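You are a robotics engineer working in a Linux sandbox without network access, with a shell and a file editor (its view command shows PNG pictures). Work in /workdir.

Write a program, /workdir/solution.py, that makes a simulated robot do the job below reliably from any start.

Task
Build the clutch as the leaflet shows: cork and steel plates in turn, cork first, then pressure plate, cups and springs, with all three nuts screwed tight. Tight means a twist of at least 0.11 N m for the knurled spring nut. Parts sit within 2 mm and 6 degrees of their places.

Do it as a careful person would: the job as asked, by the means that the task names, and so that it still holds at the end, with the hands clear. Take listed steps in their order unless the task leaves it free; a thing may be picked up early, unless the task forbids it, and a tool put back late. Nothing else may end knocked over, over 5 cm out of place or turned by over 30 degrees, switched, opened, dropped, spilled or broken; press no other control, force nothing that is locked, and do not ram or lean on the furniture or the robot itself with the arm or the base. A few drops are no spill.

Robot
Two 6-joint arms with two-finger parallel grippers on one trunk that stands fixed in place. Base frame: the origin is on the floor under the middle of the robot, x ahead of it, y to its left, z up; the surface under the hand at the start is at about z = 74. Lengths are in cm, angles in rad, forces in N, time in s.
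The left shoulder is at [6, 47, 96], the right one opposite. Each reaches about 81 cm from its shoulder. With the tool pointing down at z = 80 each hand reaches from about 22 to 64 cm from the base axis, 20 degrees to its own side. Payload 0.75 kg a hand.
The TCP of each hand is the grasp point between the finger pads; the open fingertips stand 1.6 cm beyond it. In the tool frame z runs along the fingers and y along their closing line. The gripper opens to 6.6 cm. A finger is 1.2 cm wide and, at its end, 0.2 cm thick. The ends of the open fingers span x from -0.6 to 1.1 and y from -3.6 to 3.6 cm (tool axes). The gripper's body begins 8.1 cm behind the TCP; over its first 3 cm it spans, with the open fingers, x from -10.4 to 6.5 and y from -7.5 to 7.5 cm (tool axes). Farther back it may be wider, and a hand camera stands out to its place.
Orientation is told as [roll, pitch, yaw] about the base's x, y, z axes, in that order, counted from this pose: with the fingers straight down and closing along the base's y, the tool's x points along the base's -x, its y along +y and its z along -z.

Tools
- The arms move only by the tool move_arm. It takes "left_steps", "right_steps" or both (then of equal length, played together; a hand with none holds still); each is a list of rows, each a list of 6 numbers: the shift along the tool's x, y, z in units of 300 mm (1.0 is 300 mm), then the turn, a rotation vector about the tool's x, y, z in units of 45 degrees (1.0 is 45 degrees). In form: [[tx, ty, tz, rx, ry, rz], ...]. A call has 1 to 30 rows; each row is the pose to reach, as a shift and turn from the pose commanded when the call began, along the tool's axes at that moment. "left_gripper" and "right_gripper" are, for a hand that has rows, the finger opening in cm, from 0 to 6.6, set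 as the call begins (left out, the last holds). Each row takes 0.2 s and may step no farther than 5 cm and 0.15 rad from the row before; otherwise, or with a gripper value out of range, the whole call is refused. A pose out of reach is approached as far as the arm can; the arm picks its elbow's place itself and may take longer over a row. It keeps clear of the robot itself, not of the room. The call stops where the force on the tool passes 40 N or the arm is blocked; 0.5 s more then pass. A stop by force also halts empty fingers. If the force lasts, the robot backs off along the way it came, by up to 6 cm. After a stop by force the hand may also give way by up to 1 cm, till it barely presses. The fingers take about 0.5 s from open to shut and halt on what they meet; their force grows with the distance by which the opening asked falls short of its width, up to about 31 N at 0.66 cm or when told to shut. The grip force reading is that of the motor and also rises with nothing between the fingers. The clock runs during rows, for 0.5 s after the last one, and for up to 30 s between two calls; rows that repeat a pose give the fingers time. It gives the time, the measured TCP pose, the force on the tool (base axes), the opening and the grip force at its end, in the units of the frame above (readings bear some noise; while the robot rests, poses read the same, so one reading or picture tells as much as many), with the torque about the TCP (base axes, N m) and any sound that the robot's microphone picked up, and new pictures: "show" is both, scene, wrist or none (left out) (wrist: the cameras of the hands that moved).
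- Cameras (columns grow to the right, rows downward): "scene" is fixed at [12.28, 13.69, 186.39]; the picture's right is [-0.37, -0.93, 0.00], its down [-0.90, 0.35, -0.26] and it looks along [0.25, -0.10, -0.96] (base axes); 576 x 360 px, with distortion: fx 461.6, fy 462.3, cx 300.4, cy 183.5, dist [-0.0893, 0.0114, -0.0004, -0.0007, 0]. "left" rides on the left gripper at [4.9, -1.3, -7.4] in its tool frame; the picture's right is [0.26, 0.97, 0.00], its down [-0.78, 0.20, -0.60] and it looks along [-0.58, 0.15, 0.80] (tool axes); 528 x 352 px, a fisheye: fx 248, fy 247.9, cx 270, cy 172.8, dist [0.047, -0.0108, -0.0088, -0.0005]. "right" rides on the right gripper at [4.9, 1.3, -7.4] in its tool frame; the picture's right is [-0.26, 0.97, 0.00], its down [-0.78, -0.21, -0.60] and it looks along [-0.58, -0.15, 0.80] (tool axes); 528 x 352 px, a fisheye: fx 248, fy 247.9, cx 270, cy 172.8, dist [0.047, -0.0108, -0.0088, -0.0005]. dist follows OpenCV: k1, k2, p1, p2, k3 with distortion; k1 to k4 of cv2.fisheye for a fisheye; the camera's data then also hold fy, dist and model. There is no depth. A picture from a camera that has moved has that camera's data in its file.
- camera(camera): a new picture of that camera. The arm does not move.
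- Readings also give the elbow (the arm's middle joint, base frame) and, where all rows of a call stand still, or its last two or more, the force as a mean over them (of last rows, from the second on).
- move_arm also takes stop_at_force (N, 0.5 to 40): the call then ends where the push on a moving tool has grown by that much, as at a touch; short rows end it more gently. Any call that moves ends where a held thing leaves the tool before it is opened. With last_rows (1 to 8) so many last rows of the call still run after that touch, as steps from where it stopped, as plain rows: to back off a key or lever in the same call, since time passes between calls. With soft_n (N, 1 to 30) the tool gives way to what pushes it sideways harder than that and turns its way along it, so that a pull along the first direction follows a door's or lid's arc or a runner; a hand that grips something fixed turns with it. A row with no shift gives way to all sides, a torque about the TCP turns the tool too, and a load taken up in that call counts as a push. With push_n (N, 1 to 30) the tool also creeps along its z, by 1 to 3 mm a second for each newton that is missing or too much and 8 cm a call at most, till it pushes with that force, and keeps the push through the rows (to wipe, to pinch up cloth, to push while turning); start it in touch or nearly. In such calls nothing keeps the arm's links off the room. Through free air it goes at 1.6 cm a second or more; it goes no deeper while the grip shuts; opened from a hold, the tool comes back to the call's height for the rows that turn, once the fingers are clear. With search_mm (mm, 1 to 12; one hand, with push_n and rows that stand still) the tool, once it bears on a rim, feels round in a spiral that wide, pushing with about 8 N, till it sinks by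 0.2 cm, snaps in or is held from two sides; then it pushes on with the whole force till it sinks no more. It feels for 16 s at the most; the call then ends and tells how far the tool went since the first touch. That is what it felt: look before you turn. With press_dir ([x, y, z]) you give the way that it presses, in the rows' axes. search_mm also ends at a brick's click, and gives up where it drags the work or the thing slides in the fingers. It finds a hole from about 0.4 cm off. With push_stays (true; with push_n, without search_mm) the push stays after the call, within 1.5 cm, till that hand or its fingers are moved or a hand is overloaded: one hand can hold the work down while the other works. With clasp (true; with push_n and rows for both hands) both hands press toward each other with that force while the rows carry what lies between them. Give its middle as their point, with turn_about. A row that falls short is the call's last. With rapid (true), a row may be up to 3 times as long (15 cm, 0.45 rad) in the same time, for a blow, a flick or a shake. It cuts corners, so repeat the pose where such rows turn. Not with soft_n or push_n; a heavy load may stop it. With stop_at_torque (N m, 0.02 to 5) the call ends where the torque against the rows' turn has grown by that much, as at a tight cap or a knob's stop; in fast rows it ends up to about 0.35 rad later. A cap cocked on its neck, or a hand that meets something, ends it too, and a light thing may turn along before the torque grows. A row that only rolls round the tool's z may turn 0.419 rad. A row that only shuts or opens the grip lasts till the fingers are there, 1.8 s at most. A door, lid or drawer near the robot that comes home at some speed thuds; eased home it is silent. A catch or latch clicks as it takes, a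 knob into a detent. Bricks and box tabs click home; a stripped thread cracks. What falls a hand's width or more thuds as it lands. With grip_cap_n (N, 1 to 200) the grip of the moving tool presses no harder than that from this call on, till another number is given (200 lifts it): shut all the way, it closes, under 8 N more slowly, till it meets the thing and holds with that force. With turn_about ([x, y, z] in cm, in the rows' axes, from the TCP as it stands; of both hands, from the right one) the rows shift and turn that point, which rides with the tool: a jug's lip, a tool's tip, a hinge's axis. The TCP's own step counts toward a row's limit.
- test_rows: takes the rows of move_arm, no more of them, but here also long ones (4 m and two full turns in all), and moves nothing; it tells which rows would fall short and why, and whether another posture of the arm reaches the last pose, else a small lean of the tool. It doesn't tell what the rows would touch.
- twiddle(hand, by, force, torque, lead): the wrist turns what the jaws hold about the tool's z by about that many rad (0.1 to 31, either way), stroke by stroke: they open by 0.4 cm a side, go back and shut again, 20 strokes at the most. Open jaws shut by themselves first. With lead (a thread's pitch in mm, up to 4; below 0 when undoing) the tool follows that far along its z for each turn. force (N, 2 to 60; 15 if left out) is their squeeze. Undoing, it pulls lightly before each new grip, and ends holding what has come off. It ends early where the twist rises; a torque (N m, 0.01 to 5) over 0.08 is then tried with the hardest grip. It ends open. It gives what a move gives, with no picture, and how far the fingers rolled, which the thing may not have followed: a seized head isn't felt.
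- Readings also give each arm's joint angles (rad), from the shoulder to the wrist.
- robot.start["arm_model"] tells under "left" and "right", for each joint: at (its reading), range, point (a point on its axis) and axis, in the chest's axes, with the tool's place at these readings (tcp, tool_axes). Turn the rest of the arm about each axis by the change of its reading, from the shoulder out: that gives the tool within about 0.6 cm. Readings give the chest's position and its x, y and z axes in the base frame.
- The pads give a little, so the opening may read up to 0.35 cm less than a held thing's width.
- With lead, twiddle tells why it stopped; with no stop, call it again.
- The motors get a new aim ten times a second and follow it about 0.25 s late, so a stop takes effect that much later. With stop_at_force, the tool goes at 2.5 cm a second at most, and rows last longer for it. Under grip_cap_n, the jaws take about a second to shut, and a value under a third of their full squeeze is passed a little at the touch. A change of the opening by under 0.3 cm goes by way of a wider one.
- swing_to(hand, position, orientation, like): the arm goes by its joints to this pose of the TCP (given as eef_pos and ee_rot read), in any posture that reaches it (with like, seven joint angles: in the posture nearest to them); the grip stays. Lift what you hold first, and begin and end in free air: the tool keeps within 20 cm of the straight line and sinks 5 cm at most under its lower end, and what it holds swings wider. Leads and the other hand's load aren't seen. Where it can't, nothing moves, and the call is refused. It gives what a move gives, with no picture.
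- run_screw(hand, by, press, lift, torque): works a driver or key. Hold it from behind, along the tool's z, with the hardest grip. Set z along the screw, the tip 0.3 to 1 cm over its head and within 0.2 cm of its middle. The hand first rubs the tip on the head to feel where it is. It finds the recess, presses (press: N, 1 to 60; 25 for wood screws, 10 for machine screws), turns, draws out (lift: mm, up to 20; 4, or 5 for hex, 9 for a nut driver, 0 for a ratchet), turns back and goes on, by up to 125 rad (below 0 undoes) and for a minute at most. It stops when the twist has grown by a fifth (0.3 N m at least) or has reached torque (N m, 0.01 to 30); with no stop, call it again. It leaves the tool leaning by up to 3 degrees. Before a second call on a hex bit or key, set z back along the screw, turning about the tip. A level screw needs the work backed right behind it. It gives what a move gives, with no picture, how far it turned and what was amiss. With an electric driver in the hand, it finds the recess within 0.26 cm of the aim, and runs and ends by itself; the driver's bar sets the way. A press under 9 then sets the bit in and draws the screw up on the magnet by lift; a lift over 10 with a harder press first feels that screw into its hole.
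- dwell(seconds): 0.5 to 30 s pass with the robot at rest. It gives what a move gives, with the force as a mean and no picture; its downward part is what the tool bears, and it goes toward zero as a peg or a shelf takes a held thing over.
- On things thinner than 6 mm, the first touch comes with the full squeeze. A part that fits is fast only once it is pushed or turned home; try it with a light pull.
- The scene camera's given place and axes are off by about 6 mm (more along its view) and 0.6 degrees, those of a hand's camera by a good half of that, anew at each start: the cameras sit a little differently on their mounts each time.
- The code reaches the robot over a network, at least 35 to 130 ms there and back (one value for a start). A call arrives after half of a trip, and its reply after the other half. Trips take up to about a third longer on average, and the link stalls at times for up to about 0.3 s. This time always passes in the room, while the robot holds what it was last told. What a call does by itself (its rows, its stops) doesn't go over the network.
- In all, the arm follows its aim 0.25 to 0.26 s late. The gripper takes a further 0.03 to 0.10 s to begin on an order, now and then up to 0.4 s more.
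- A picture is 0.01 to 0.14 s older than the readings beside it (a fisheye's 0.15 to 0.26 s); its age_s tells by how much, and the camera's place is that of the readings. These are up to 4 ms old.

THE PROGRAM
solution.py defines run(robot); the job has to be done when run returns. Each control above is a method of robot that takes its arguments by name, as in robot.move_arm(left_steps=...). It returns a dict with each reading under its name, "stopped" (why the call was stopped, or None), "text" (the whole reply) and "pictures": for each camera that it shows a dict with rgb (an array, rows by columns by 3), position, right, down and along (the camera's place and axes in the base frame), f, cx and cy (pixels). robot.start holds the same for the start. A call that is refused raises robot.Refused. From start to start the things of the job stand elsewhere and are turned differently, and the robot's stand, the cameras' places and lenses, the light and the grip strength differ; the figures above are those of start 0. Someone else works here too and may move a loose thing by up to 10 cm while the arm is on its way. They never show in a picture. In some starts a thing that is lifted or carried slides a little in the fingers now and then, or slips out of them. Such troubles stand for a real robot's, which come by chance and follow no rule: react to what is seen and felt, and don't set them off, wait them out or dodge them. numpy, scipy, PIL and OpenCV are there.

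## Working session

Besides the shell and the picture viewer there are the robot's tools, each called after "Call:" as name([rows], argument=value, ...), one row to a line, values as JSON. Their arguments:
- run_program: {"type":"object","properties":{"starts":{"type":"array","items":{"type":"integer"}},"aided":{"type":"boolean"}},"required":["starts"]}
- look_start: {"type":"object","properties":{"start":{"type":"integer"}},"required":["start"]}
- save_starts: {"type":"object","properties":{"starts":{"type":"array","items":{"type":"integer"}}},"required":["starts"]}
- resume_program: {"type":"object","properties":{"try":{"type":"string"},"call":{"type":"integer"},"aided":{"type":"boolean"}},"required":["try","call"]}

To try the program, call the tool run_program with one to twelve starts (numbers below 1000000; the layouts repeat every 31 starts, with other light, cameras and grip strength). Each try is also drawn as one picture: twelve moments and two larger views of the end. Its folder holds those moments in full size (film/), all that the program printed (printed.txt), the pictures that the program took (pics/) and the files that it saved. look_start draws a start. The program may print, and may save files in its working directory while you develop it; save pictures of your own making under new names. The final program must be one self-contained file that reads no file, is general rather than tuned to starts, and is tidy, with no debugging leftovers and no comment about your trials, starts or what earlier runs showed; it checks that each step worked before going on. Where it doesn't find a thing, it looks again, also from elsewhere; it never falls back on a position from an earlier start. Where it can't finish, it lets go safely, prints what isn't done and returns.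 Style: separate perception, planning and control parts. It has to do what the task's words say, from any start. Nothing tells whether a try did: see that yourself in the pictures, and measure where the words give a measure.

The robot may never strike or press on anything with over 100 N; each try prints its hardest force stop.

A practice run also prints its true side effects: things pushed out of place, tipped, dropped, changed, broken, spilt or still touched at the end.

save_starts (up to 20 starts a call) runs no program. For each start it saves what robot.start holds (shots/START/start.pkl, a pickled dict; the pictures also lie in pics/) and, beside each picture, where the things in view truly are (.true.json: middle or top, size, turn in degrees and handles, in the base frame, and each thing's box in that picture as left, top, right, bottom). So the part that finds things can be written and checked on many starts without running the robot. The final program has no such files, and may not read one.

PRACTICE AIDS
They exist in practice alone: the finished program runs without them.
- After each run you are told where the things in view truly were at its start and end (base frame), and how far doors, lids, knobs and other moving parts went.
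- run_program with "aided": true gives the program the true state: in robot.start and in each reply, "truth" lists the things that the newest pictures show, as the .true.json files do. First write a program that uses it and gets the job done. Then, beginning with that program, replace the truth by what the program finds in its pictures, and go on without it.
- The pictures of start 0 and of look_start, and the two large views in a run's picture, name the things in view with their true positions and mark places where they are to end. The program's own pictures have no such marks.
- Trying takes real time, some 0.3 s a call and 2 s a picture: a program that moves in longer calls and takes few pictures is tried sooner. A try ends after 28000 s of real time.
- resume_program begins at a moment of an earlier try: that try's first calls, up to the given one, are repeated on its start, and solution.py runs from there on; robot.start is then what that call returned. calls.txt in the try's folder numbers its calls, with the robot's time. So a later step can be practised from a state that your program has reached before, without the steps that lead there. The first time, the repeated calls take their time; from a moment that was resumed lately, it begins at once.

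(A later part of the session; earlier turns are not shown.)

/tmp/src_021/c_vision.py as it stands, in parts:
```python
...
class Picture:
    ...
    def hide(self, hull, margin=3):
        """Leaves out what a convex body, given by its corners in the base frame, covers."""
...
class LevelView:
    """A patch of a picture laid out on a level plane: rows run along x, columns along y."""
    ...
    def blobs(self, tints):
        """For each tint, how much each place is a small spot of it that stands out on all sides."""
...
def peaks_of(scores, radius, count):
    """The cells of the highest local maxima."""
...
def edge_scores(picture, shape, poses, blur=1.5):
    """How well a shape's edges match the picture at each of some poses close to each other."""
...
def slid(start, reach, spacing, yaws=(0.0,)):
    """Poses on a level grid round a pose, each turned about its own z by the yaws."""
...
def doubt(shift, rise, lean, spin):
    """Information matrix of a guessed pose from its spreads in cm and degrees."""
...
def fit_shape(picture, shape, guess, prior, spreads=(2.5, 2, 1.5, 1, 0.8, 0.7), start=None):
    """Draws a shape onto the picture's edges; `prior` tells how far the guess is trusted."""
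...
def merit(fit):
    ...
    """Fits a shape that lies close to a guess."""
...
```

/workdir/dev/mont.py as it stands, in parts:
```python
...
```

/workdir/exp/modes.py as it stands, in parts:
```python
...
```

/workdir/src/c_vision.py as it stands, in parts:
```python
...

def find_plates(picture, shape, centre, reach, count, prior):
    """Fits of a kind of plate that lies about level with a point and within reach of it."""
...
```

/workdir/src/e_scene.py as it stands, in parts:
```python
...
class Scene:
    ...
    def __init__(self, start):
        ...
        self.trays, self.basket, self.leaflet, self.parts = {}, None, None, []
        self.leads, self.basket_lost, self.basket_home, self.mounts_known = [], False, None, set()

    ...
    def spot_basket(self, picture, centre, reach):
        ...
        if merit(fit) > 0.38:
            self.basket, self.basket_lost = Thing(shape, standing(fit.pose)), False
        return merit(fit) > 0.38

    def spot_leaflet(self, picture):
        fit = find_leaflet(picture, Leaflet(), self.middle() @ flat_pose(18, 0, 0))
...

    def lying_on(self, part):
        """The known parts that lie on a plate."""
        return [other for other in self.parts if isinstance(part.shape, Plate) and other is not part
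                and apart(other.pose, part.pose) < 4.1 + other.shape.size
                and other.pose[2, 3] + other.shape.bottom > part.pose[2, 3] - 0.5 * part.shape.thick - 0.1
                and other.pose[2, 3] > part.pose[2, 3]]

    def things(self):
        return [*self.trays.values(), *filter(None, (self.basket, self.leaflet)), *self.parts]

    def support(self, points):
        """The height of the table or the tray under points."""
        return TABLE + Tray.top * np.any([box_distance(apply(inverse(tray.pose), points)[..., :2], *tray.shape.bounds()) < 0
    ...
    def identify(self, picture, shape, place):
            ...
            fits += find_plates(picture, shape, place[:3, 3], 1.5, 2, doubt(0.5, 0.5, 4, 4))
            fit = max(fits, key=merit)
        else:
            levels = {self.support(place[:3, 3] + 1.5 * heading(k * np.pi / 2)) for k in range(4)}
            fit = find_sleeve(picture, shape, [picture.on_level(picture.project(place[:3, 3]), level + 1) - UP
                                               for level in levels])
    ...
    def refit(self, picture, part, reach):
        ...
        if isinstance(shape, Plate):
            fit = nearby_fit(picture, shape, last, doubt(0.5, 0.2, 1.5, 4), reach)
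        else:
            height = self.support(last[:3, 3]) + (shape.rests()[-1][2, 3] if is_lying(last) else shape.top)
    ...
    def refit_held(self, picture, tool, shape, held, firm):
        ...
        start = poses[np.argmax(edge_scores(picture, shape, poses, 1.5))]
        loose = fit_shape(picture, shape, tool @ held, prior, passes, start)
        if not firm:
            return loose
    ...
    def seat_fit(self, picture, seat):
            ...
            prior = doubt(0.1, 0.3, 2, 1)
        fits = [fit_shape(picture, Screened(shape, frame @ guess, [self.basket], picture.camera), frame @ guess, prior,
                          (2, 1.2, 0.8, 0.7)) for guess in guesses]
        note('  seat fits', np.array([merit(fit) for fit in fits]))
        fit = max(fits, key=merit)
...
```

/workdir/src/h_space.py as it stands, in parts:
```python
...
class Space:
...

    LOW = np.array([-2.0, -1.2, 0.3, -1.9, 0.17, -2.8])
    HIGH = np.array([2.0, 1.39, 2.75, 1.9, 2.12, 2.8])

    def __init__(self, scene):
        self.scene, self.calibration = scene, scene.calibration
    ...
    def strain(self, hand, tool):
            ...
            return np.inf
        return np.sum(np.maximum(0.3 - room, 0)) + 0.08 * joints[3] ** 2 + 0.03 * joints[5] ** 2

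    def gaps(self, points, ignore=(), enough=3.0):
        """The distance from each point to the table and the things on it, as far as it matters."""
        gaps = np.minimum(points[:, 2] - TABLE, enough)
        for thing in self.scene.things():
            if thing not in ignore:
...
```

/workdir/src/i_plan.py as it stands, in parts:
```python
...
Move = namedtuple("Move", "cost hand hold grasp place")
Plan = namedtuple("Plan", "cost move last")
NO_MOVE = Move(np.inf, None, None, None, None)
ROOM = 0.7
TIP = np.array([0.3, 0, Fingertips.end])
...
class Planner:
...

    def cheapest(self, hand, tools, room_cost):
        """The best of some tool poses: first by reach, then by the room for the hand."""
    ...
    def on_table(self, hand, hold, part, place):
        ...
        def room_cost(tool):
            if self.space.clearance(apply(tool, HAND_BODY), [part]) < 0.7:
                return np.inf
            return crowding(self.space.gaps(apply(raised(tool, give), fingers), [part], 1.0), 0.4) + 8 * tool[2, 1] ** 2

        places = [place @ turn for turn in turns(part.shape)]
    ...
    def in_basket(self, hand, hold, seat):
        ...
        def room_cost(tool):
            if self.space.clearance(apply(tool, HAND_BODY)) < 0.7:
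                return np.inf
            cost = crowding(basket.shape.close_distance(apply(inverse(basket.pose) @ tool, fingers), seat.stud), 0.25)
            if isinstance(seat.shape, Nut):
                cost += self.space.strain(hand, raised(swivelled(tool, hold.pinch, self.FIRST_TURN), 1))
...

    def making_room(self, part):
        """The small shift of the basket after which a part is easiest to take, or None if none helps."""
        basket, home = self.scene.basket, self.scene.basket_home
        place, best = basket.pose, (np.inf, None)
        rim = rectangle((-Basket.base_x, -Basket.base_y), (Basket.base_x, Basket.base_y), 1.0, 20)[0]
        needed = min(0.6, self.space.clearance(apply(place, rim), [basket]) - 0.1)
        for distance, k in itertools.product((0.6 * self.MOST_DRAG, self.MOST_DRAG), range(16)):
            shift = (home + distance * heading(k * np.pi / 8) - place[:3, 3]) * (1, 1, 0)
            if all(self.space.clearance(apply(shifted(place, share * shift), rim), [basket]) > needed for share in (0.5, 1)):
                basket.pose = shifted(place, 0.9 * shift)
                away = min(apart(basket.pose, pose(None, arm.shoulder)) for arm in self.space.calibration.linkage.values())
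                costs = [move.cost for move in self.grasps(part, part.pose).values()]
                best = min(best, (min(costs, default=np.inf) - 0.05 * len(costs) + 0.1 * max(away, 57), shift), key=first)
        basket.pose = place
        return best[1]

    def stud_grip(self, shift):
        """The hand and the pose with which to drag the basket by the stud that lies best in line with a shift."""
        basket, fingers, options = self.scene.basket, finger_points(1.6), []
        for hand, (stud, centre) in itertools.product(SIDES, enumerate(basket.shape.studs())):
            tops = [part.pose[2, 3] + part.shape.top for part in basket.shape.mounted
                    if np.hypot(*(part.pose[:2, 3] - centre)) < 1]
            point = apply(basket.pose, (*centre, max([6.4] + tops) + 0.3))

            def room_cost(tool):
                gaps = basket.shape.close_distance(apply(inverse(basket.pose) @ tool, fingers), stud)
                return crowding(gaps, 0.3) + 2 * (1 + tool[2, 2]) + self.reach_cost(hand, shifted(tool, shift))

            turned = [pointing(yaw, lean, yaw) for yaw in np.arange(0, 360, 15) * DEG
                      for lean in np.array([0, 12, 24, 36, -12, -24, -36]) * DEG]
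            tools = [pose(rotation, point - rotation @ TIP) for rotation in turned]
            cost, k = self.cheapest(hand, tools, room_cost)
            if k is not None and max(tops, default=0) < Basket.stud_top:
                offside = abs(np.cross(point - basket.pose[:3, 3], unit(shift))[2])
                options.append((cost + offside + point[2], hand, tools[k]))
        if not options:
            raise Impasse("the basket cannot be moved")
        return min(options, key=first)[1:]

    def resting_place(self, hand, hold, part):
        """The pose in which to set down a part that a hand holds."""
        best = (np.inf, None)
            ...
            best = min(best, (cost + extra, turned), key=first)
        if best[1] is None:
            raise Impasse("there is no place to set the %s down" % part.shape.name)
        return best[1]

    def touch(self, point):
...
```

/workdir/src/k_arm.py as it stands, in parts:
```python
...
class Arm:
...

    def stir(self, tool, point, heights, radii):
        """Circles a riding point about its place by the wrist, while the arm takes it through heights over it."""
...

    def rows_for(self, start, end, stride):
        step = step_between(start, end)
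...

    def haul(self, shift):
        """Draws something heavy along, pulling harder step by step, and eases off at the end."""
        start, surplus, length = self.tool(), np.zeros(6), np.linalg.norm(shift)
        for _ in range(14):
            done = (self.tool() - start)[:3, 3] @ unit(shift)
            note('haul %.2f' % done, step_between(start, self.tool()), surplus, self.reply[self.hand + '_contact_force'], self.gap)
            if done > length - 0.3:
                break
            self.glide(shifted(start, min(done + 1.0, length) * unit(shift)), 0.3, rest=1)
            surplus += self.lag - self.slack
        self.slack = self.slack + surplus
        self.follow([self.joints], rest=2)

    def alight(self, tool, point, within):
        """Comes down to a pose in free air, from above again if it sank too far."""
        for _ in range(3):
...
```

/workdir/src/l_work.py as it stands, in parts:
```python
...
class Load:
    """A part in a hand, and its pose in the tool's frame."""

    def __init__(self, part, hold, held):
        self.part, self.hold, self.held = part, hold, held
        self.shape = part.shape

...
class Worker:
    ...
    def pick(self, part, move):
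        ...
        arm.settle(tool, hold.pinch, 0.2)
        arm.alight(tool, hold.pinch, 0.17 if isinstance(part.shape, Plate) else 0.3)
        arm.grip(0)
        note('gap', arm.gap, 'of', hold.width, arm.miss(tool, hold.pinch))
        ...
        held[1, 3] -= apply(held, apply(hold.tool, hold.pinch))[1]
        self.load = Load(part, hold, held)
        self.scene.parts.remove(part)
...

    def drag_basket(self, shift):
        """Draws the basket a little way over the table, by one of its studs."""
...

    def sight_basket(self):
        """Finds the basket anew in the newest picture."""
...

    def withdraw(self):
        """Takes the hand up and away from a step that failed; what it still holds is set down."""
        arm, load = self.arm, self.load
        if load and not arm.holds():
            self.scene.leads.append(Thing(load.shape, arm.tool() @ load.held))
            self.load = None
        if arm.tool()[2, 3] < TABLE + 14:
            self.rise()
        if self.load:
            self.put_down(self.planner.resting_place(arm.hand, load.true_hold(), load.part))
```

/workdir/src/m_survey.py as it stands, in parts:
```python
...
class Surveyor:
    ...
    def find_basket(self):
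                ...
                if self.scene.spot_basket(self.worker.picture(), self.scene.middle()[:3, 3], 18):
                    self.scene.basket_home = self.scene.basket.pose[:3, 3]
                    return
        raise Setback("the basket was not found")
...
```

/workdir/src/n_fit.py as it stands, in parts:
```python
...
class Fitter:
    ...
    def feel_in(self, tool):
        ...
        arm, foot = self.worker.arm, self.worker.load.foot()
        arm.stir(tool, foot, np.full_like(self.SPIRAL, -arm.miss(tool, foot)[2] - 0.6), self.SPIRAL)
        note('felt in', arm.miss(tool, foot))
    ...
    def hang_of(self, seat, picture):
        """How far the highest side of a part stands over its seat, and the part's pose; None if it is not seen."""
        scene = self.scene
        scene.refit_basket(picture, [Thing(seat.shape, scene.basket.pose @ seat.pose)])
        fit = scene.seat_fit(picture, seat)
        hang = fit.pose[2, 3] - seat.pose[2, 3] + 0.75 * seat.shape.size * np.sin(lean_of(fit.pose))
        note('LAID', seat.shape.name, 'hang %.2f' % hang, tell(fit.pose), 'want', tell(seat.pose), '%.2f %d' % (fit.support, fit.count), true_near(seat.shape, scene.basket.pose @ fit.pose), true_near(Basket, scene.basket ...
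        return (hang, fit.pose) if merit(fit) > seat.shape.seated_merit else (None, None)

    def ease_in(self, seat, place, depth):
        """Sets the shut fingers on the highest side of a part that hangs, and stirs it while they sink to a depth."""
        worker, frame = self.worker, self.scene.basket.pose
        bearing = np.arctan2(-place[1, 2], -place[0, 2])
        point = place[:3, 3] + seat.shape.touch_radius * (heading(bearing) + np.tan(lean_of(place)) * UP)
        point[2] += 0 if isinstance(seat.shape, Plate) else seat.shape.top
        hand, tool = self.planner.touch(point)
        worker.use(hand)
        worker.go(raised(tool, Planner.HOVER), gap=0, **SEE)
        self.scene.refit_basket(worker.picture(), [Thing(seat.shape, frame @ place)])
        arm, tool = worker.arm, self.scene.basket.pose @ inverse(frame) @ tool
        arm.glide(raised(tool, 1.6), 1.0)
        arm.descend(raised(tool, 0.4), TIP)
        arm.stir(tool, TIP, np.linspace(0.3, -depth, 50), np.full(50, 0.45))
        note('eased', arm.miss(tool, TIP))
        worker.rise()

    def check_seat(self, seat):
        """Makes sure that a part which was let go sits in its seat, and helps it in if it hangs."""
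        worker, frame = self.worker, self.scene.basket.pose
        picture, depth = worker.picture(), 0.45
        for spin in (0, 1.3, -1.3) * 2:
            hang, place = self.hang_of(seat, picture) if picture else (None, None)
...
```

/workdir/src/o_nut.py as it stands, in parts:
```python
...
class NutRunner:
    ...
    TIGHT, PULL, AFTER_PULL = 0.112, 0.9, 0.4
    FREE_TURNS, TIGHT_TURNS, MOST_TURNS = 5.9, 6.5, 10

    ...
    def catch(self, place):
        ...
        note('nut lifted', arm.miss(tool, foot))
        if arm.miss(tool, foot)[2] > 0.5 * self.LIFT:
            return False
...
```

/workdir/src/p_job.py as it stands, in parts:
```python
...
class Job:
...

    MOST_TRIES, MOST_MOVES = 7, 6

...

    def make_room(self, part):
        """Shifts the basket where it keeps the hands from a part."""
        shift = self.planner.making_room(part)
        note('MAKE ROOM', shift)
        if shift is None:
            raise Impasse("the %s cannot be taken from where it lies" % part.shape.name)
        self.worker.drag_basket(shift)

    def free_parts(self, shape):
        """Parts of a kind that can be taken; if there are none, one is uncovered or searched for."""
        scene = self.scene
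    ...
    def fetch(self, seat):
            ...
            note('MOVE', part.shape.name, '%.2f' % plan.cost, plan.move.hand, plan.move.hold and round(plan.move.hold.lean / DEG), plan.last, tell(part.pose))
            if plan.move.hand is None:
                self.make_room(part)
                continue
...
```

```bash
cd /workdir/dev; cp -r ../src /tmp/src_023; cat > /tmp/e1.py <<'EOF'
from ed import *
# A
between('e_scene.py','    def lying_on(self, part):','    def things(self):','''    def lying_on(self, part):
        """The known parts that lie on a plate; heights are seen too roughly to put a ring over the pressure plate."""
        def lies_on(other):
            if isinstance(other.shape, Sleeve):
                return apart(other.pose, part.pose) < part.shape.outer and other.pose[2, 3] > part.pose[2, 3] + 0.3
            favour = 0.7 * (isinstance(other.shape, PressurePlate) - isinstance(part.shape, PressurePlate))
            return (apart(other.pose, part.pose) < part.shape.outer + other.shape.outer + 0.2
                    and other.pose[2, 3] + favour > part.pose[2, 3])

        return [other for other in self.parts if isinstance(part.shape, Plate) and other is not part and lies_on(other)]

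''')
# B
sub('o_nut.py','if arm.miss(tool, foot)[2] > 0.5 * self.LIFT:','if arm.miss(tool, foot)[2] < -0.5 * self.LIFT:')
sub('o_nut.py','FREE_TURNS, TIGHT_TURNS, MOST_TURNS = 5.9, 6.5, 10','FREE_TURNS, TIGHT_TURNS, MOST_TURNS = 5.9, 7.2, 10')
# C, I
sub('h_space.py','''    LOW = np.array([-2.0, -1.2, 0.3, -1.9, 0.17, -2.8])
''','''    LOW = np.array([-2.0, -1.2, 0.2, -1.9, 0.17, -2.8])
''')
sub('h_space.py','''    HIGH = np.array([2.0, 1.39, 2.75, 1.9, 2.12, 2.8])
''','''    HIGH = np.array([2.0, 1.39, 2.75, 1.9, 2.12, 2.8])
    STAND_CORNERS = np.array([(18.3, 79.5), (13.0, 84.5)])
''')
sub('h_space.py','''        return np.sum(np.maximum(0.3 - room, 0)) + 0.08 * joints[3] ** 2 + 0.03 * joints[5] ** 2
''','''        stretch = np.interp(joints[2], (0.2, 0.3, 0.45), (2.5, 0.9, 0))
        return np.sum(np.maximum(0.3 - room, 0)) + stretch + 0.08 * joints[3] ** 2 + 0.03 * joints[5] ** 2
''')
sub('h_space.py','''        """The distance from each point to the table and the things on it, as far as it matters."""
        gaps = np.minimum(points[:, 2] - TABLE, enough)
''','''        """The distance from each point to the robot's stand, the table and the things on it, as far as it matters."""
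        stand = (points[:, None, ::2] - self.STAND_CORNERS).max(axis=2).min(axis=1)
        gaps = np.minimum(np.minimum(points[:, 2] - TABLE, stand), enough)
''')
sub('i_plan.py','''    def cheapest(self, hand, tools, room_cost):''','''    def body_cost(self, tool, ignore=()):
        """The cost of a gripper's body that comes near things."""
        gap = self.space.clearance(apply(tool, HAND_BODY), ignore)
        return 5 * max(0.7 - gap, 0) if gap > 0.15 else np.inf

    def cheapest(self, hand, tools, room_cost):''')
sub('i_plan.py','''            if self.space.clearance(apply(tool, HAND_BODY), [part]) < 0.7:
                return np.inf
            return crowding(self.space.gaps(apply(raised(tool, give), fingers), [part], 1.0), 0.4) + 8 * tool[2, 1] ** 2
''','''            cost = self.body_cost(tool, [part]) + 8 * tool[2, 1] ** 2
            if np.isfinite(cost):
                cost += crowding(self.space.gaps(apply(raised(tool, give), fingers), [part], 1.0), 0.4)
            return cost
''')
sub('i_plan.py','''            if self.space.clearance(apply(tool, HAND_BODY)) < 0.7:
                return np.inf
            cost = crowding(basket.shape.close_distance(apply(inverse(basket.pose) @ tool, fingers), seat.stud), 0.25)
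''','''            gaps = basket.shape.close_distance(apply(inverse(basket.pose) @ tool, fingers), seat.stud)
            cost = self.body_cost(tool) + crowding(gaps, 0.25)
''')
# H
between('i_plan.py','    def making_room(self, part):','    def resting_place(self','''    def making_room(self, part):
        """The first drag of the basket toward a place near by where it leaves a part free; None if none helps.

        An arm is stiff only along its own line, so the way is made up of such drags.
        """
        basket, home = self.scene.basket, pose(None, self.scene.basket_home)
        place, options = basket.pose, []
        ways = np.array([-heading(self.space.bearing(hand, place[:3, 3])) for hand in SIDES])
        rim = rectangle((-Basket.base_x, -Basket.base_y), (Basket.base_x, Basket.base_y), 1.0, 20)[0]
        needed = min(0.5, self.space.clearance(apply(place, rim), [basket]) - 0.1)
        for lengths in itertools.product((-4.1, -2.7, 0, 1.4, 2.7, 4.1), repeat=2):
            goal, shifts = shifted(place, lengths @ ways), np.array(lengths)[:, None] * ways
            drags = [(hand, shift) for hand, shift in zip(SIDES, shifts) if shift.any()
                     and self.space.clearance(apply(shifted(place, shift), rim), [basket]) > needed]
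            if drags and apart(goal, home) < self.MOST_DRAG and self.space.clearance(apply(goal, rim), [basket]) > needed:
                basket.pose = blend(place, goal, 0.9)
                costs = [move.cost for move in self.grasps(part, part.pose).values()]
                basket.pose = place
                cost = min(costs, default=np.inf) - 0.05 * len(costs) + 0.5 * np.count_nonzero(lengths) - 0.1 * sum(lengths)
                options += [(cost, hand, shift) for hand, shift in drags if np.isfinite(cost)]
        for _, hand, shift in sorted(options, key=first):
            tool = self.stud_grip(hand, shift)
            if tool is not None:
                return Drag(hand, tool, shift)
        return None

    def stud_grip(self, hand, shift):
        """The pose in which to drag the basket by the free stud that lies best in line with a shift."""
        basket, fingers, best = self.scene.basket, finger_points(1.6), (np.inf, None)
        turned = [pointing(yaw, lean, yaw) for yaw in np.arange(0, 360, 15) * DEG
                  for lean in np.array([0, 12, 24, 36, -12, -24, -36]) * DEG]
        for stud, centre in enumerate(basket.shape.studs()):
            top = max([6.4] + [part.pose[2, 3] + part.shape.top for part in basket.shape.mounted
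                               if np.hypot(*(part.pose[:2, 3] - centre)) < 1])
            point = apply(basket.pose, (*centre, top + 0.3))

            def room_cost(tool):
                gaps = basket.shape.close_distance(apply(inverse(basket.pose) @ tool, fingers), stud)
                return crowding(gaps, 0.3) + 2 * (1 + tool[2, 2]) + self.reach_cost(hand, shifted(tool, shift))

            tools = [pose(rotation, point - rotation @ TIP) for rotation in turned]
            cost, k = self.cheapest(hand, tools, room_cost)
            if k is not None and top < Basket.stud_top:
                offside = abs(np.cross(point - basket.pose[:3, 3], unit(shift))[2])
                best = min(best, (cost + offside + point[2], tools[k]), key=first)
        return best[1]

''')
sub('i_plan.py','''Plan = namedtuple("Plan", "cost move last")
''','''Plan = namedtuple("Plan", "cost move last")
Drag = namedtuple("Drag", "hand tool shift")
''')
between('k_arm.py','    def haul(self, shift):','    def alight(self','''    def haul(self, shift):
        """Draws something heavy along by aiming ever farther beyond it, and eases off at the end."""
        start, way, length, aimed = self.tool(), unit(shift), np.linalg.norm(shift), 0.0
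        for _ in range(8):
            done = (self.tool() - start)[:3, 3] @ way
            note('haul %.2f of %.2f' % (done, aimed), step_between(start, self.tool()), self.reply[self.hand + '_contact_force'], self.gap)
            if done > length - 0.3 or aimed > done + 3:
                break
            marks = np.linspace(aimed, aimed + min(length - done, 1.5), 6)[1:]
            self.follow([self.joints_for(shifted(start, mark * way)) for mark in marks], rest=1)
            self.heed_block()
            aimed = marks[-1]
        self.glide(shifted(self.tool(), -0.1 * way), rest=2)

''')
between('l_work.py','    def drag_basket(self, shift):','    def sight_basket(self):','''    def drag_basket(self, drag):
        """Draws the basket a little way over the table, by one of its studs."""
        self.use(drag.hand)
        arm, basket = self.arm, self.scene.basket
        held = inverse(drag.tool) @ basket.pose
        self.go(raised(drag.tool, Planner.HOVER), gap=1.6, **SEE)
        self.sight_basket()
        tool = basket.pose @ inverse(held)
        arm.glide(raised(tool, 2.8), 1.0)
        arm.settle(tool, TIP, 0.15)
        arm.descend(tool, TIP)
        self.scene.basket_lost = True
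        try:
            arm.grip(0)
            arm.haul(drag.shift)
        finally:
            basket.pose = shifted(basket.pose, -arm.miss(tool, TIP)[:3] * (1, 1, 0))
            arm.grip(1.6)
        self.rise()

''')
between('p_job.py','    def make_room(self, part):','    def free_parts(self','''    def make_room(self, part):
        """Shifts the basket where it keeps the hands from a part."""
        drag = self.planner.making_room(part)
        note('MAKE ROOM', drag and (drag.hand, drag.shift))
        if drag is None:
            raise Impasse("the %s cannot be taken from where it lies" % part.shape.name)
        self.worker.drag_basket(drag)
        self.surveyor.find_basket()

''')
sub('m_survey.py','''                    self.scene.basket_home = self.scene.basket.pose[:3, 3]
''','')
sub('e_scene.py','''            self.basket, self.basket_lost = Thing(shape, standing(fit.pose)), False
''','''            self.basket, self.basket_lost = Thing(shape, standing(fit.pose)), False
            if self.basket_home is None or apart(self.basket.pose, self.basket_home) > 5.5:
                self.basket_home = self.basket.pose
''')
sub('i_plan.py','basket, home = self.scene.basket, pose(None, self.scene.basket_home)','basket, home = self.scene.basket, self.scene.basket_home')
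# L
sub('p_job.py','            if plan.move.hand is None:\n                self.make_room','            if not np.isfinite(plan.cost):\n                self.make_room')
sub('p_job.py','MOST_TRIES, MOST_MOVES = 7, 6','MOST_TRIES, MOST_MOVES = 11, 7')
# J
between('l_work.py','    def withdraw(self):',None,'''    def withdraw(self):
        """Takes the hand up and away from a step that failed; what it still holds is set down."""
        arm, load = self.arm, self.load
        clear = min(arm.tool()[2, 3] + Planner.HOVER, TABLE + 18)
        for _ in range(2):
            if arm.tool()[2, 3] < clear - 1.5:
                with suppress(Slip):
                    self.rise(clear - arm.tool()[2, 3])
        if load and not arm.holds():
            self.scene.leads.append(Thing(load.shape, arm.tool() @ load.held))
            self.load = None
        if self.load:
            place = self.planner.resting_place(arm.hand, load.true_hold(), load.part)
            self.put_down(load.origin if place is None else place)


''')
sub('i_plan.py','''        if best[1] is None:
            raise Impasse("there is no place to set the %s down" % part.shape.name)
        return best[1]
''','''        return best[1]
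''')
sub('i_plan.py','"""The pose in which to set down a part that a hand holds."""','"""The pose in which to set down a part that a hand holds, or None if there is no place."""')
sub('l_work.py','''    """A part in a hand, and its pose in the tool's frame."""

    def __init__(self, part, hold, held):
        self.part, self.hold, self.held = part, hold, held
''','''    """A part in a hand, its pose in the tool's frame, and the pose from which it was taken."""

    def __init__(self, part, hold, held, origin):
        self.part, self.hold, self.held, self.origin = part, hold, held, origin
''')
sub('l_work.py','self.load = Load(part, hold, held)','self.load = Load(part, hold, held, tool @ inverse(hold.tool))')
# D
sub('l_work.py','''        arm.alight(tool, hold.pinch, 0.17 if isinstance(part.shape, Plate) else 0.3)
''','''        if self.space.clearance(apply(tool, [TIP]), [part]) > 0.1:
            arm.alight(tool, hold.pinch, 0.17 if isinstance(part.shape, Plate) else 0.3)
        else:
            arm.alight(raised(tool, 0.6), hold.pinch, 0.2)
            arm.descend(tool, hold.pinch)
''')
# E
sub('c_vision.py','''def find_plates(picture''','''def best_turned(picture, shape, fit, prior):
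    """A part's fit, or one at another turn about its axis if that is clearly better borne out."""
    if not shape.symmetry:
        return fit
    yaws = np.arange(6 * DEG, 2 * np.pi / shape.symmetry - 5 * DEG, 2 * DEG)
    poses = slid(fit.pose, 0, 1, wrap(yaws, 2 * np.pi / shape.symmetry))
    scores = edge_scores(picture, shape, poses, 1.0).astype(np.float32)
    other = max((fit_shape(picture, shape, poses[k], prior, (1.5, 1, 0.8, 0.7)) for k, _ in peaks_of(scores[:, None], 3, 2)),
                key=merit)
    return other if merit(other) > merit(fit) + 0.03 else fit


def find_plates(picture''')
sub('e_scene.py','''            fit = nearby_fit(picture, shape, last, doubt(0.5, 0.2, 1.5, 4), reach)
''','''            prior = doubt(0.5, 0.2, 1.5, 4)
            fit = best_turned(picture, shape, nearby_fit(picture, shape, last, prior, reach), prior)
''')
sub('e_scene.py','''        loose = fit_shape(picture, shape, tool @ held, prior, passes, start)
''','''        loose = best_turned(picture, shape, fit_shape(picture, shape, tool @ held, prior, passes, start), prior)
''')
sub('e_scene.py','''        fit = max(fits, key=merit)
        return fit._replace(pose=inverse(frame) @ fit.pose)
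''','''        fit = max(fits, key=merit)
        fit = best_turned(picture, Screened(shape, fit.pose, [self.basket], picture.camera), fit, prior)
        return fit._replace(pose=inverse(frame) @ fit.pose)
''')
EOF
python3 /tmp/e1.py 2>&1 || PYTHONPATH=. python3 /tmp/e1.py; cat lib.py; cat u2.py
```

```text
Traceback (most recent call last):
  File "/tmp/e1.py", line 1, in <module>
    from ed import *
ModuleNotFoundError: No module named 'ed'
import os,glob,pickle,json,sys
os.environ['OPENBLAS_NUM_THREADS']='1'
for f in sorted(glob.glob('/workdir/src/*.py')): exec(compile(open(f).read(),f,'exec'))
from mont import load,grid,save,up
np.set_printoptions(suppress=True,linewidth=200,precision=2)
def read_cam(d):
    u,_,v=np.linalg.svd(np.c_[d['right'],d['down'],d['along']]);return pose(u@v,d['position'])
def overlay(pic,items,k=3,crop=None,mask=False,gamma=1):
    im=(255*(np.clip(pic.colour,0,255)/255)**gamma).astype(np.uint8)
    if mask: im[pic.free==0]=im[pic.free==0]//2+np.array([0,0,100],np.uint8)
    im=up(im,k).copy();U=[]
    for it,col in zip(items,[(0,255,0),(255,0,255),(0,255,255),(255,255,0)]*9):
        P,D,s=it[0].edges(pic.eye_in(it[1]));u=pic.project(apply(it[1],P[s]));u=u[pic.shows(u)];U.append(u)
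        for a in u: cv2.circle(im,tuple(int(v) for v in ((a+.5)*k-.5)*4),3,col,-1,cv2.LINE_AA,2)
    if crop:
        u=np.concatenate(U);c=((u.min(0)+u.max(0))/2 if len(u) else np.array([264,100]))
        x0=int(np.clip(c[0]-crop[0]/2,0,528-crop[0]));y0=int(np.clip(c[1]-crop[1]/2,0,352-crop[1]))
        im=im[y0*k:(y0+crop[1])*k,x0*k:(x0+crop[0])*k]
    return np.ascontiguousarray(im)
def label(im,t):
    cv2.putText(im,t,(3,14),0,.5,(0,0,0),3);cv2.putText(im,t,(3,14),0,.5,(255,255,0),1);return im
def shape_bundle(views,names,prior,spreads=(2,1.5,1,1,.8,.7,.7),sig=.3):
    """views: [pic, shape, guess, pose]; tunes class attributes"""
    cls=type(views[0][1]);x0=np.array([getattr(cls,n) for n in names],float)
    for sp in spreads:
        H=np.eye(len(names))/sig**2;x=np.array([getattr(cls,n) for n in names],float);b=H@(x0-x)
        for v in views:
            pic,sh,g,T=v;f=fit_shape(pic,sh,g,prior,(sp,),T);v[3]=T=f.pose
            eye=pic.eye_in(T);P,D,s=sh.edges(eye);s=s&pic.shows(pic.project(apply(T,P)))
            if s.sum()<8: continue
            m,w,J,_=edge_offsets(pic,T,P[s],D[s],sp);S=[];w=w*.15
            for n in names:
                a=getattr(cls,n);setattr(cls,n,a+1e-4);S.append(np.sum(J[:,:3]*(sh.edges(eye)[0]-P)[s],1)/1e-4);setattr(cls,n,a)
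            S=np.array(S).T;A=np.linalg.inv(J.T*w@J+prior);C=S.T*w@J
            H+=S.T*w@S-C@A@C.T;b+=S.T*w@m-C@A@(J.T*w@m+prior@step_between(T,g))
        for n,v in zip(names,x+np.linalg.solve(H,b)): setattr(cls,n,float(v))
    print(', '.join('%s %.3f(%.3f)'%(n,getattr(cls,n),e) for n,e in zip(names,np.sqrt(np.diag(np.linalg.inv(H))))))
def start_pic(S,h):
    d=S['pictures'][h];pic=Picture(d,read_cam(d));f=find_fingertips(pic,read_tool(S,h),S[h+'_finger_gap'])
    for hull in Fingertips(S[h+'_finger_gap']).hulls(): pic.hide(apply(f.pose,hull))
    return pic
def read_log(path):
    L=[]
    with open(glob.glob('/workdir/runs/%s/log.pkl'%path)[0],'rb') as f:
        while True:
            try: L.append(pickle.load(f))
            except EOFError: return L
def shots_of(L,cal):
    return [Shot(h,cal.linkage[h].joints(read_tool(r,h)),r[h+'_finger_gap'],r['pictures'][h]) for n,kw,r in L if isinstance(r,dict) for h in SIDES if h in r.get('pictures',{})]
def standing(p): return flat_pose(p[0,3],p[1,3],TABLE,yaw_of(p))
def calibrate(L,most=40):
    S=L[0][2];cal=Calibration(S);SH=shots_of(L,cal);tr={};B=None
    for sh in SH[:2]:
        side=SIDES[sh.hand];cal.learn_mount(sh);pic=cal.picture(sh);f=find_tray(pic,Tray(side),np.array([48,10+32*side,74.]),22)
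        tr[sh.hand]=Thing(Tray(side),standing(f.pose));cal.note(sh,pic,tr[sh.hand],f)
    cal.solve(4)
    for k,sh in enumerate(SH[2:most]):
        pic=cal.picture(sh)
        for t in tr.values():
            if pic.shows(pic.project(apply(t.pose,t.shape.edges(None)[0]))).mean()<.35: continue
            f=nearby_fit(pic,t.shape,t.pose,doubt(1,1,2,2))
            if merit(f)<.6: f=max(f,find_tray(pic,t.shape,t.pose[:3,3],5),key=merit)
            if merit(f)>.55: cal.note(sh,pic,t,f)
        cal.solve(2)
    return cal,SH,tr
def all_truth(L):
    things=[]
    for n,kw,r in L:
        for t in (r.get('truth',[]) if isinstance(r,dict) else []):
            things=[o for o in things if np.linalg.norm(np.array(o['centre'])-t['centre'])>.6 or o['name']!=t['name']]+[t]
    return things
KIND={'cork plate':CorkPlate,'steel plate':SteelPlate,'pressure plate':PressurePlate,'spring cup':Cup,'clutch spring':Spring,'knurled spring nut':Nut}
class _U(pickle.Unpickler):
    def persistent_load(s,i): return None
    def find_class(s,m,n):
        if m=='<run_path>': return globals().get(n) or type(n,(),{})
        return super().find_class(m,n)
def state(run,n): return _U(open(glob.glob('/workdir/runs/%s*/state_%d.pkl'%(run,n))[0],'rb')).load()[1]
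def survey_data(run):
    p=sorted(glob.glob('/workdir/runs/%s/state_*.pkl'%run),key=lambda p:int(p.split('_')[-1][:-4]))[0]
    sc,shots=_U(open(p,'rb')).load()[1][:2];L=read_log(run)[:27]
    return sc,shots,all_truth(L)
def saved(run,k=0): return _U(open(sorted(glob.glob('/workdir/runs/%s/state_*.pkl'%run),key=lambda p:int(p.split('_')[-1][:-4]))[k],'rb')).load()[1]

def note(*a): pass
def tell(T): return '%s yaw %.1f lean %.1f' % (T[:3, 3].round(2), yaw_of(T) / DEG, lean_of(T) / DEG)
def true_near(*a): return ''
def in_tool(a, b): return np.r_[b[:3, 3] - a[:3, 3], turn_vector(b[:3, :3] @ a[:3, :3].T) / DEG]
from lib import *
# crops: run k,k,k  x0 y0 w h zoom
ims=[];x0,y0,w,h,z=map(int,sys.argv[1:6])
for a in sys.argv[6:]:
    run,ks=a.split(':');L=read_log(run)
    ks=range(*map(int,ks.split('-'))) if '-' in ks else map(int,ks.split(','))
    for k in ks:
        for c,d in L[k][2].get('pictures',{}).items():
            if c!='scene': ims.append(label(up(np.ascontiguousarray(d['rgb'][y0:y0+h,x0:x0+w]),z),str(k)))
save('a',grid(ims,max(1,1600//(w*z))))
```

```bash
cd /workdir/dev; cat > /tmp/e2.py <<'EOF'
from ed import *
between('c_vision.py','def best_turned(','def find_plates(picture','''def screened_fit(picture, shape, guess, prior, screens):
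    """Fits a shape that lies very close to a guess, and that other things partly hide."""
    return fit_shape(picture, Screened(shape, guess, screens, picture.camera), guess, prior, (2, 1.2, 0.8, 0.7))


def best_turned(picture, shape, fit, prior, screens=()):
    """A part's fit, or one at another turn about its axis if that is clearly better borne out."""
    if not shape.symmetry:
        return fit
    period = 2 * np.pi / shape.symmetry
    poses = slid(fit.pose, 0, 1, wrap(np.arange(6 * DEG, period - 5 * DEG, 2 * DEG), period))
    scores = edge_scores(picture, shape, poses, 1.0).astype(np.float32)
    other = max((screened_fit(picture, shape, poses[k], prior, screens) for k, _ in peaks_of(scores[:, None], 3, 3)), key=merit)
    return other if merit(other) > merit(fit) + 0.03 else fit


''')
sub('e_scene.py','''        fits = [fit_shape(picture, Screened(shape, frame @ guess, [self.basket], picture.camera), frame @ guess, prior,
                          (2, 1.2, 0.8, 0.7)) for guess in guesses]
''','''        fits = [screened_fit(picture, shape, frame @ guess, prior, [self.basket]) for guess in guesses]
''')
sub('e_scene.py','''        fit = max(fits, key=merit)
        fit = best_turned(picture, Screened(shape, fit.pose, [self.basket], picture.camera), fit, prior)
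''','''        fit = best_turned(picture, shape, max(fits, key=merit), prior, [self.basket])
''')
sub('e_scene.py','''            if self.basket_home is None or apart(self.basket.pose, self.basket_home) > 5.5:
                self.basket_home = self.basket.pose
''','')
sub('e_scene.py','self.leads, self.basket_lost, self.basket_home, self.mounts_known = [], False, None, set()','self.leads, self.basket_lost, self.basket_dragged, self.mounts_known = [], False, np.zeros(3), set()')
sub('i_plan.py','''        basket, home = self.scene.basket, self.scene.basket_home
        place, options = basket.pose, []
''','''        basket, options = self.scene.basket, []
        place, home = basket.pose, shifted(basket.pose, -self.scene.basket_dragged)
''')
sub('l_work.py','''            basket.pose = shifted(basket.pose, -arm.miss(tool, TIP)[:3] * (1, 1, 0))
            arm.grip(1.6)
''','''            shift = -arm.miss(tool, TIP)[:3] * (1, 1, 0)
            basket.pose, self.scene.basket_dragged = shifted(basket.pose, shift), self.scene.basket_dragged + shift
            arm.grip(1.6)
''')
# F
between('k_arm.py','    def stir(self, tool, point, heights, radii):','    def rows_for(','''    def stir(self, tool, point, shifts, radii):
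        """Circles a riding point about its place by the wrist, while the arm takes that place through shifts."""
        start, path = raised(self.tool(), self.miss(tool, point)[2]), []
        for k, (shift, radius) in enumerate(zip(shifts, radii)):
            path.append(self.nudged(self.joints_for(shifted(start, shift)), shifted(tool, shift + radius * heading(k)), point))
        self.follow(path)
        self.heed_block()

''')
sub('n_fit.py','arm.stir(tool, foot, np.full_like(self.SPIRAL, -arm.miss(tool, foot)[2] - 0.6), self.SPIRAL)','arm.stir(tool, foot, [(-arm.miss(tool, foot)[2] - 0.6) * UP] * len(self.SPIRAL), self.SPIRAL)')
between('n_fit.py','    def ease_in(self','    def check_seat(self','''    def ease_in(self, seat, place, depth):
        """Sets the shut fingers on the highest side of a part that hangs; they sink to a depth, stir it and turn it."""
        worker, frame, shape = self.worker, self.scene.basket.pose, seat.shape
        bearing = np.arctan2(-place[1, 2], -place[0, 2])
        twist = wrap(yaw_of(seat.pose) - yaw_of(place), 2 * np.pi / shape.symmetry) if shape.symmetry else 0.0
        point = place[:3, 3] + shape.touch_radius * (heading(bearing) + np.tan(lean_of(place)) * UP)
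        point[2] += 0 if isinstance(shape, Plate) else shape.top
        hand, tool = self.planner.touch(point)
        worker.use(hand)
        worker.go(raised(tool, Planner.HOVER), gap=0, **SEE)
        self.scene.refit_basket(worker.picture(), [Thing(shape, frame @ place)])
        arm, tool = worker.arm, self.scene.basket.pose @ inverse(frame) @ tool
        arm.glide(raised(tool, 1.6), 1.0)
        arm.descend(raised(tool, 0.4), TIP)
        rows, bearing = np.arange(52), bearing + yaw_of(frame)
        shifts = [shape.touch_radius * (heading(bearing + angle) - heading(bearing)) + height * UP for angle, height in zip(
            np.interp(rows, (20, 48), (0, 1.2 * twist)), np.interp(rows, (0, 24, 51), (0.3, 0.1 - depth, -depth)))]
        arm.stir(tool, TIP, shifts, np.full(len(rows), 0.45))
        note('eased twist %.0f' % (twist / DEG), arm.miss(tool, TIP))
        worker.rise()

''')
# pp known before steel
sub('p_job.py','''        scene = self.scene
        for _ in range(4):
''','''        scene = self.scene
        if isinstance(shape, SteelPlate) and scene.missing(PressurePlate) > 0:
            self.surveyor.search(PressurePlate())
        for _ in range(4):
''')
EOF
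PYTHONPATH=. python3 /tmp/e2.py; cd ..; grep -n "identify\|suspect\|SETBACK\|there" runs/023_start7/notes.txt | awk -F'[][]' '$2>=160 && $2<=200' | cut -c1-170 | head -60; ls runs/023_start7
```

```text
208:[163] SETBACK stopped in row 4 (left hand): the arm was blocked; the commanded pose is now the measured one
213:[165]    there spring cup 0.70 0.60 0.70
216:[166]    there spring cup 0.09 0.05 0.08
217:[166] SETBACK the spring cup is not where it was
220:[168] suspect spring cup 0.15 [53.89  2.79 75.4 ] yaw 0.0 lean 0.0
222:[169] identify spring cup [55.07  3.62 76.33] yaw -100.7 lean 82.1 0.27 64 ('TRUE', [45.3, 13.6, 79.6], -125.0, 0)
223:[169]    there spring cup 0.27 0.03 0.73
224:[169] suspect spring cup 0.13 [70.14  0.04 75.4 ] yaw 0.0 lean 0.0
226:[170] identify spring cup [69.85  2.66 76.31] yaw -96.2 lean 82.3 0.22 66 ('TRUE', [74.9, 10.9, 75.0], 10.0, 0)
227:[170]    there spring cup 0.22 0.12 0.99
229:[171] suspect spring cup 0.15 [53.89  2.79 75.4 ] yaw 0.0 lean 0.0
231:[172] identify spring cup [54.69  3.77 76.31] yaw -100.7 lean 82.1 0.25 64 ('TRUE', [45.3, 13.6, 79.6], -125.0, 0)
232:[172]    there spring cup 0.25 0.01 0.69
233:[172] suspect spring cup 0.14 [70.14  0.29 75.4 ] yaw 0.0 lean 0.0
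235:[173] identify spring cup [70.04  2.75 76.32] yaw -95.5 lean 82.2 0.20 66 ('TRUE', [74.9, 10.9, 75.0], 10.0, 0)
236:[173]    there spring cup 0.20 0.05 0.98
237:[173] suspect spring cup 0.12 [72.39 -4.46 75.4 ] yaw 0.0 lean 0.0
240:[175] identify spring cup [71.5  -5.98 74.91] yaw -92.8 lean 82.1 0.34 64 ('TRUE', [74.9, 10.9, 75.0], 10.0, 0)
241:[175]    there spring cup 0.34 0.18 0.71
243:[176] suspect spring cup 0.16 [ 47.64 -11.21  75.4 ] yaw 0.0 lean 0.0
245:[177] identify spring cup [ 48.99 -10.32  76.33] yaw 95.7 lean 82.1 0.37 64 ('TRUE', [45.3, 13.6, 79.6], -125.0, 0)
246:[177]    there spring cup 0.37 0.09 0.90
247:[177] suspect spring cup 0.15 [70.14  0.29 75.4 ] yaw 0.0 lean 0.0
249:[178] identify spring cup [69.84  0.54 76.33] yaw -103.7 lean 82.2 0.22 78 ('TRUE', [74.9, 10.9, 75.0], 10.0, 0)
250:[178]    there spring cup 0.22 0.15 0.80
251:[178] suspect spring cup 0.13 [ 65.39 -11.21  75.4 ] yaw 0.0 lean 0.0
253:[179] identify spring cup [ 65.11 -11.57  76.37] yaw 0.0 lean 0.2 0.27 64 ('TRUE', [74.9, 10.9, 75.0], 10.0, 0)
254:[179]    there spring cup 0.27 0.20 0.40
255:[179] suspect spring cup 0.13 [59.64 29.29 75.4 ] yaw 0.0 lean 0.0
258:[181] identify spring cup [59.94 28.04 76.32] yaw 77.6 lean 82.2 0.25 64 ('TRUE', [44.9, 17.2, 79.6], 55.0, 0)
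259:[181]    there spring cup 0.25 0.08 0.90
268:[189] suspect spring cup 0.22 [68.61 58.28 75.4 ] yaw 0.0 lean 0.0
270:[190] identify spring cup [66.74 56.11 76.25] yaw -91.5 lean 82.2 0.39 62 ('TRUE', [44.9, 17.2, 79.6], 55.0, 0)
271:[190]    there spring cup 0.39 0.26 0.48
272:[190] suspect spring cup 0.18 [38.36  7.03 75.4 ] yaw 0.0 lean 0.0
274:[191] identify spring cup [36.84  6.7  74.89] yaw 2.4 lean 82.3 0.29 64 ('TRUE', [45.3, 13.6, 79.6], -125.0, 0)
275:[191]    there spring cup 0.29 0.08 0.94
276:[191] suspect spring cup 0.17 [54.11  6.53 75.4 ] yaw 0.0 lean 0.0
278:[192] identify spring cup [52.83  5.66 74.89] yaw -106.1 lean 82.1 0.20 64 ('TRUE', [45.3, 13.6, 79.6], -125.0, 0)
279:[192]    there spring cup 0.20 0.08 0.16
280:[192] suspect spring cup 0.16 [45.86  6.53 75.4 ] yaw 0.0 lean 0.0
282:[193] identify spring cup [45.2   7.04 74.9 ] yaw 36.8 lean 82.2 0.43 66 ('TRUE', [45.3, 13.6, 79.6], -125.0, 0)
283:[193]    there spring cup 0.43 0.14 0.63
284:[193] suspect spring cup 0.14 [64.61 28.78 75.4 ] yaw 0.0 lean 0.0
286:[194] identify spring cup [64.59 30.4  76.28] yaw 73.0 lean 82.1 0.29 64 ('TRUE', [74.9, 10.9, 75.0], 10.0, 0)
287:[194]    there spring cup 0.29 0.11 0.92
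calls.txt
film
film.png
log.pkl
notes.txt
pics
printed.txt
solution.py
```

```bash
cd /workdir/dev; cat > rp.py <<'EOF'
"""replay a run's own solution.py against its log; pickles the Job at the given call numbers: rp.py RUN n1 n2 ..."""
import sys,os,pickle,types
run=sys.argv[1];marks=sorted(map(int,sys.argv[2:]));D='/workdir/runs/'+run
os.makedirs('/tmp/rp/'+run,exist_ok=True);os.chdir('/tmp/rp/'+run)
f=open(D+'/log.pkl','rb')
class Refused(Exception): pass
class Done(BaseException): pass
m=types.ModuleType('sol');sys.modules['sol']=m;exec(compile(open(D+'/solution.py').read(),'sol','exec'),m.__dict__)
if os.path.exists(D+'/modes.txt'): m.MODES={m.START:open(D+'/modes.txt').read()}
m.LIMIT=1e9
jobs=[];init=m.Job.__init__
def I(s,r): init(s,r);jobs.append(s)
m.Job.__init__=I
class P(pickle.Pickler):
    def persistent_id(s,o): return 'robot' if isinstance(o,(m.Logged,R)) else None
class R:
    Refused=Refused
    def __init__(s): s.start=pickle.load(f)[2];s.n=0
    def __getattr__(s,name):
        if name.startswith('_'): raise AttributeError(name)
        def call(**kw):
            if s.n in marks:
                P(open('job_%d.pkl'%s.n,'wb')).dump(jobs[0]);print('saved',s.n)
                if s.n==marks[-1]: raise Done
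            s.n+=1;n,k,r=pickle.load(f)
            assert n==name and k.keys()==kw.keys(),(s.n,'diverged')
            if isinstance(r,str): raise Refused(r)
            return r
        return call
try: m.run(R())
except Done: pass
EOF
cat >> lib.py <<'EOF'
class _J(pickle.Unpickler):
    def persistent_load(s,i): return None
    def find_class(s,m,n): return globals()[n] if m=='sol' else super().find_class(m,n)
def job_at(run,n): return _J(open('/tmp/rp/%s/job_%d.pkl'%(run,n),'rb')).load()
def shot_at(L,cal,k):
    r=L[k][2];h=[h for h in SIDES if h in r.get('pictures',{})][0]
    return Shot(h,cal.linkage[h].joints(read_tool(r,h)),r[h+'_finger_gap'],r['pictures'][h])
EOF
time python3 rp.py 023_start7 166 | tail -3
```

```text
Setback: stopped in row 4 (left hand): the arm was blocked; the commanded pose is now the measured one
Setback: the spring cup is not where it was
saved 166
real	1m12.624s
user	1m9.632s
sys	0m0.936s
```

```bash
cd /workdir/dev; cat > k1.py <<'EOF'
from lib import *
run='023_start7';J=job_at(run,166);sc=J.scene;L=read_log(run)
print(sc.middle()[:3,3],tell(sc.leaflet.pose),[(l.shape.name,l.pose[:3,3]) for l in sc.leads])
shots=[shot_at(L,sc.calibration,k) for k in (168,171,176)]
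c=np.r_[sc.leads[0].pose[:2,3],75.4];ims=[]
for sh in shots:
    for pic in (sc.uncovered(sh),sc.calibration.picture(sh)):
        v=LevelView(pic,c,16,.25);b=v.blobs([Cup.tint])[0]
        ims.append(up(np.clip(v.colour*(.5+.5*v.free[...,None]),0,255).astype(np.uint8)[::-1,::-1].copy(),3))
        ims.append(up(np.repeat(np.clip(np.nan_to_num(b,nan=0)*700,0,255).astype(np.uint8)[::-1,::-1,None],3,2),3))
save('a',grid(ims,4))
EOF
python3 k1.py
```

```text
[59.42 14.28 74.  ] [77.64  6.17 74.  ] yaw 5.3 lean 0.0 [('spring cup', array([66.89,  9.79, 75.1 ]))]
```

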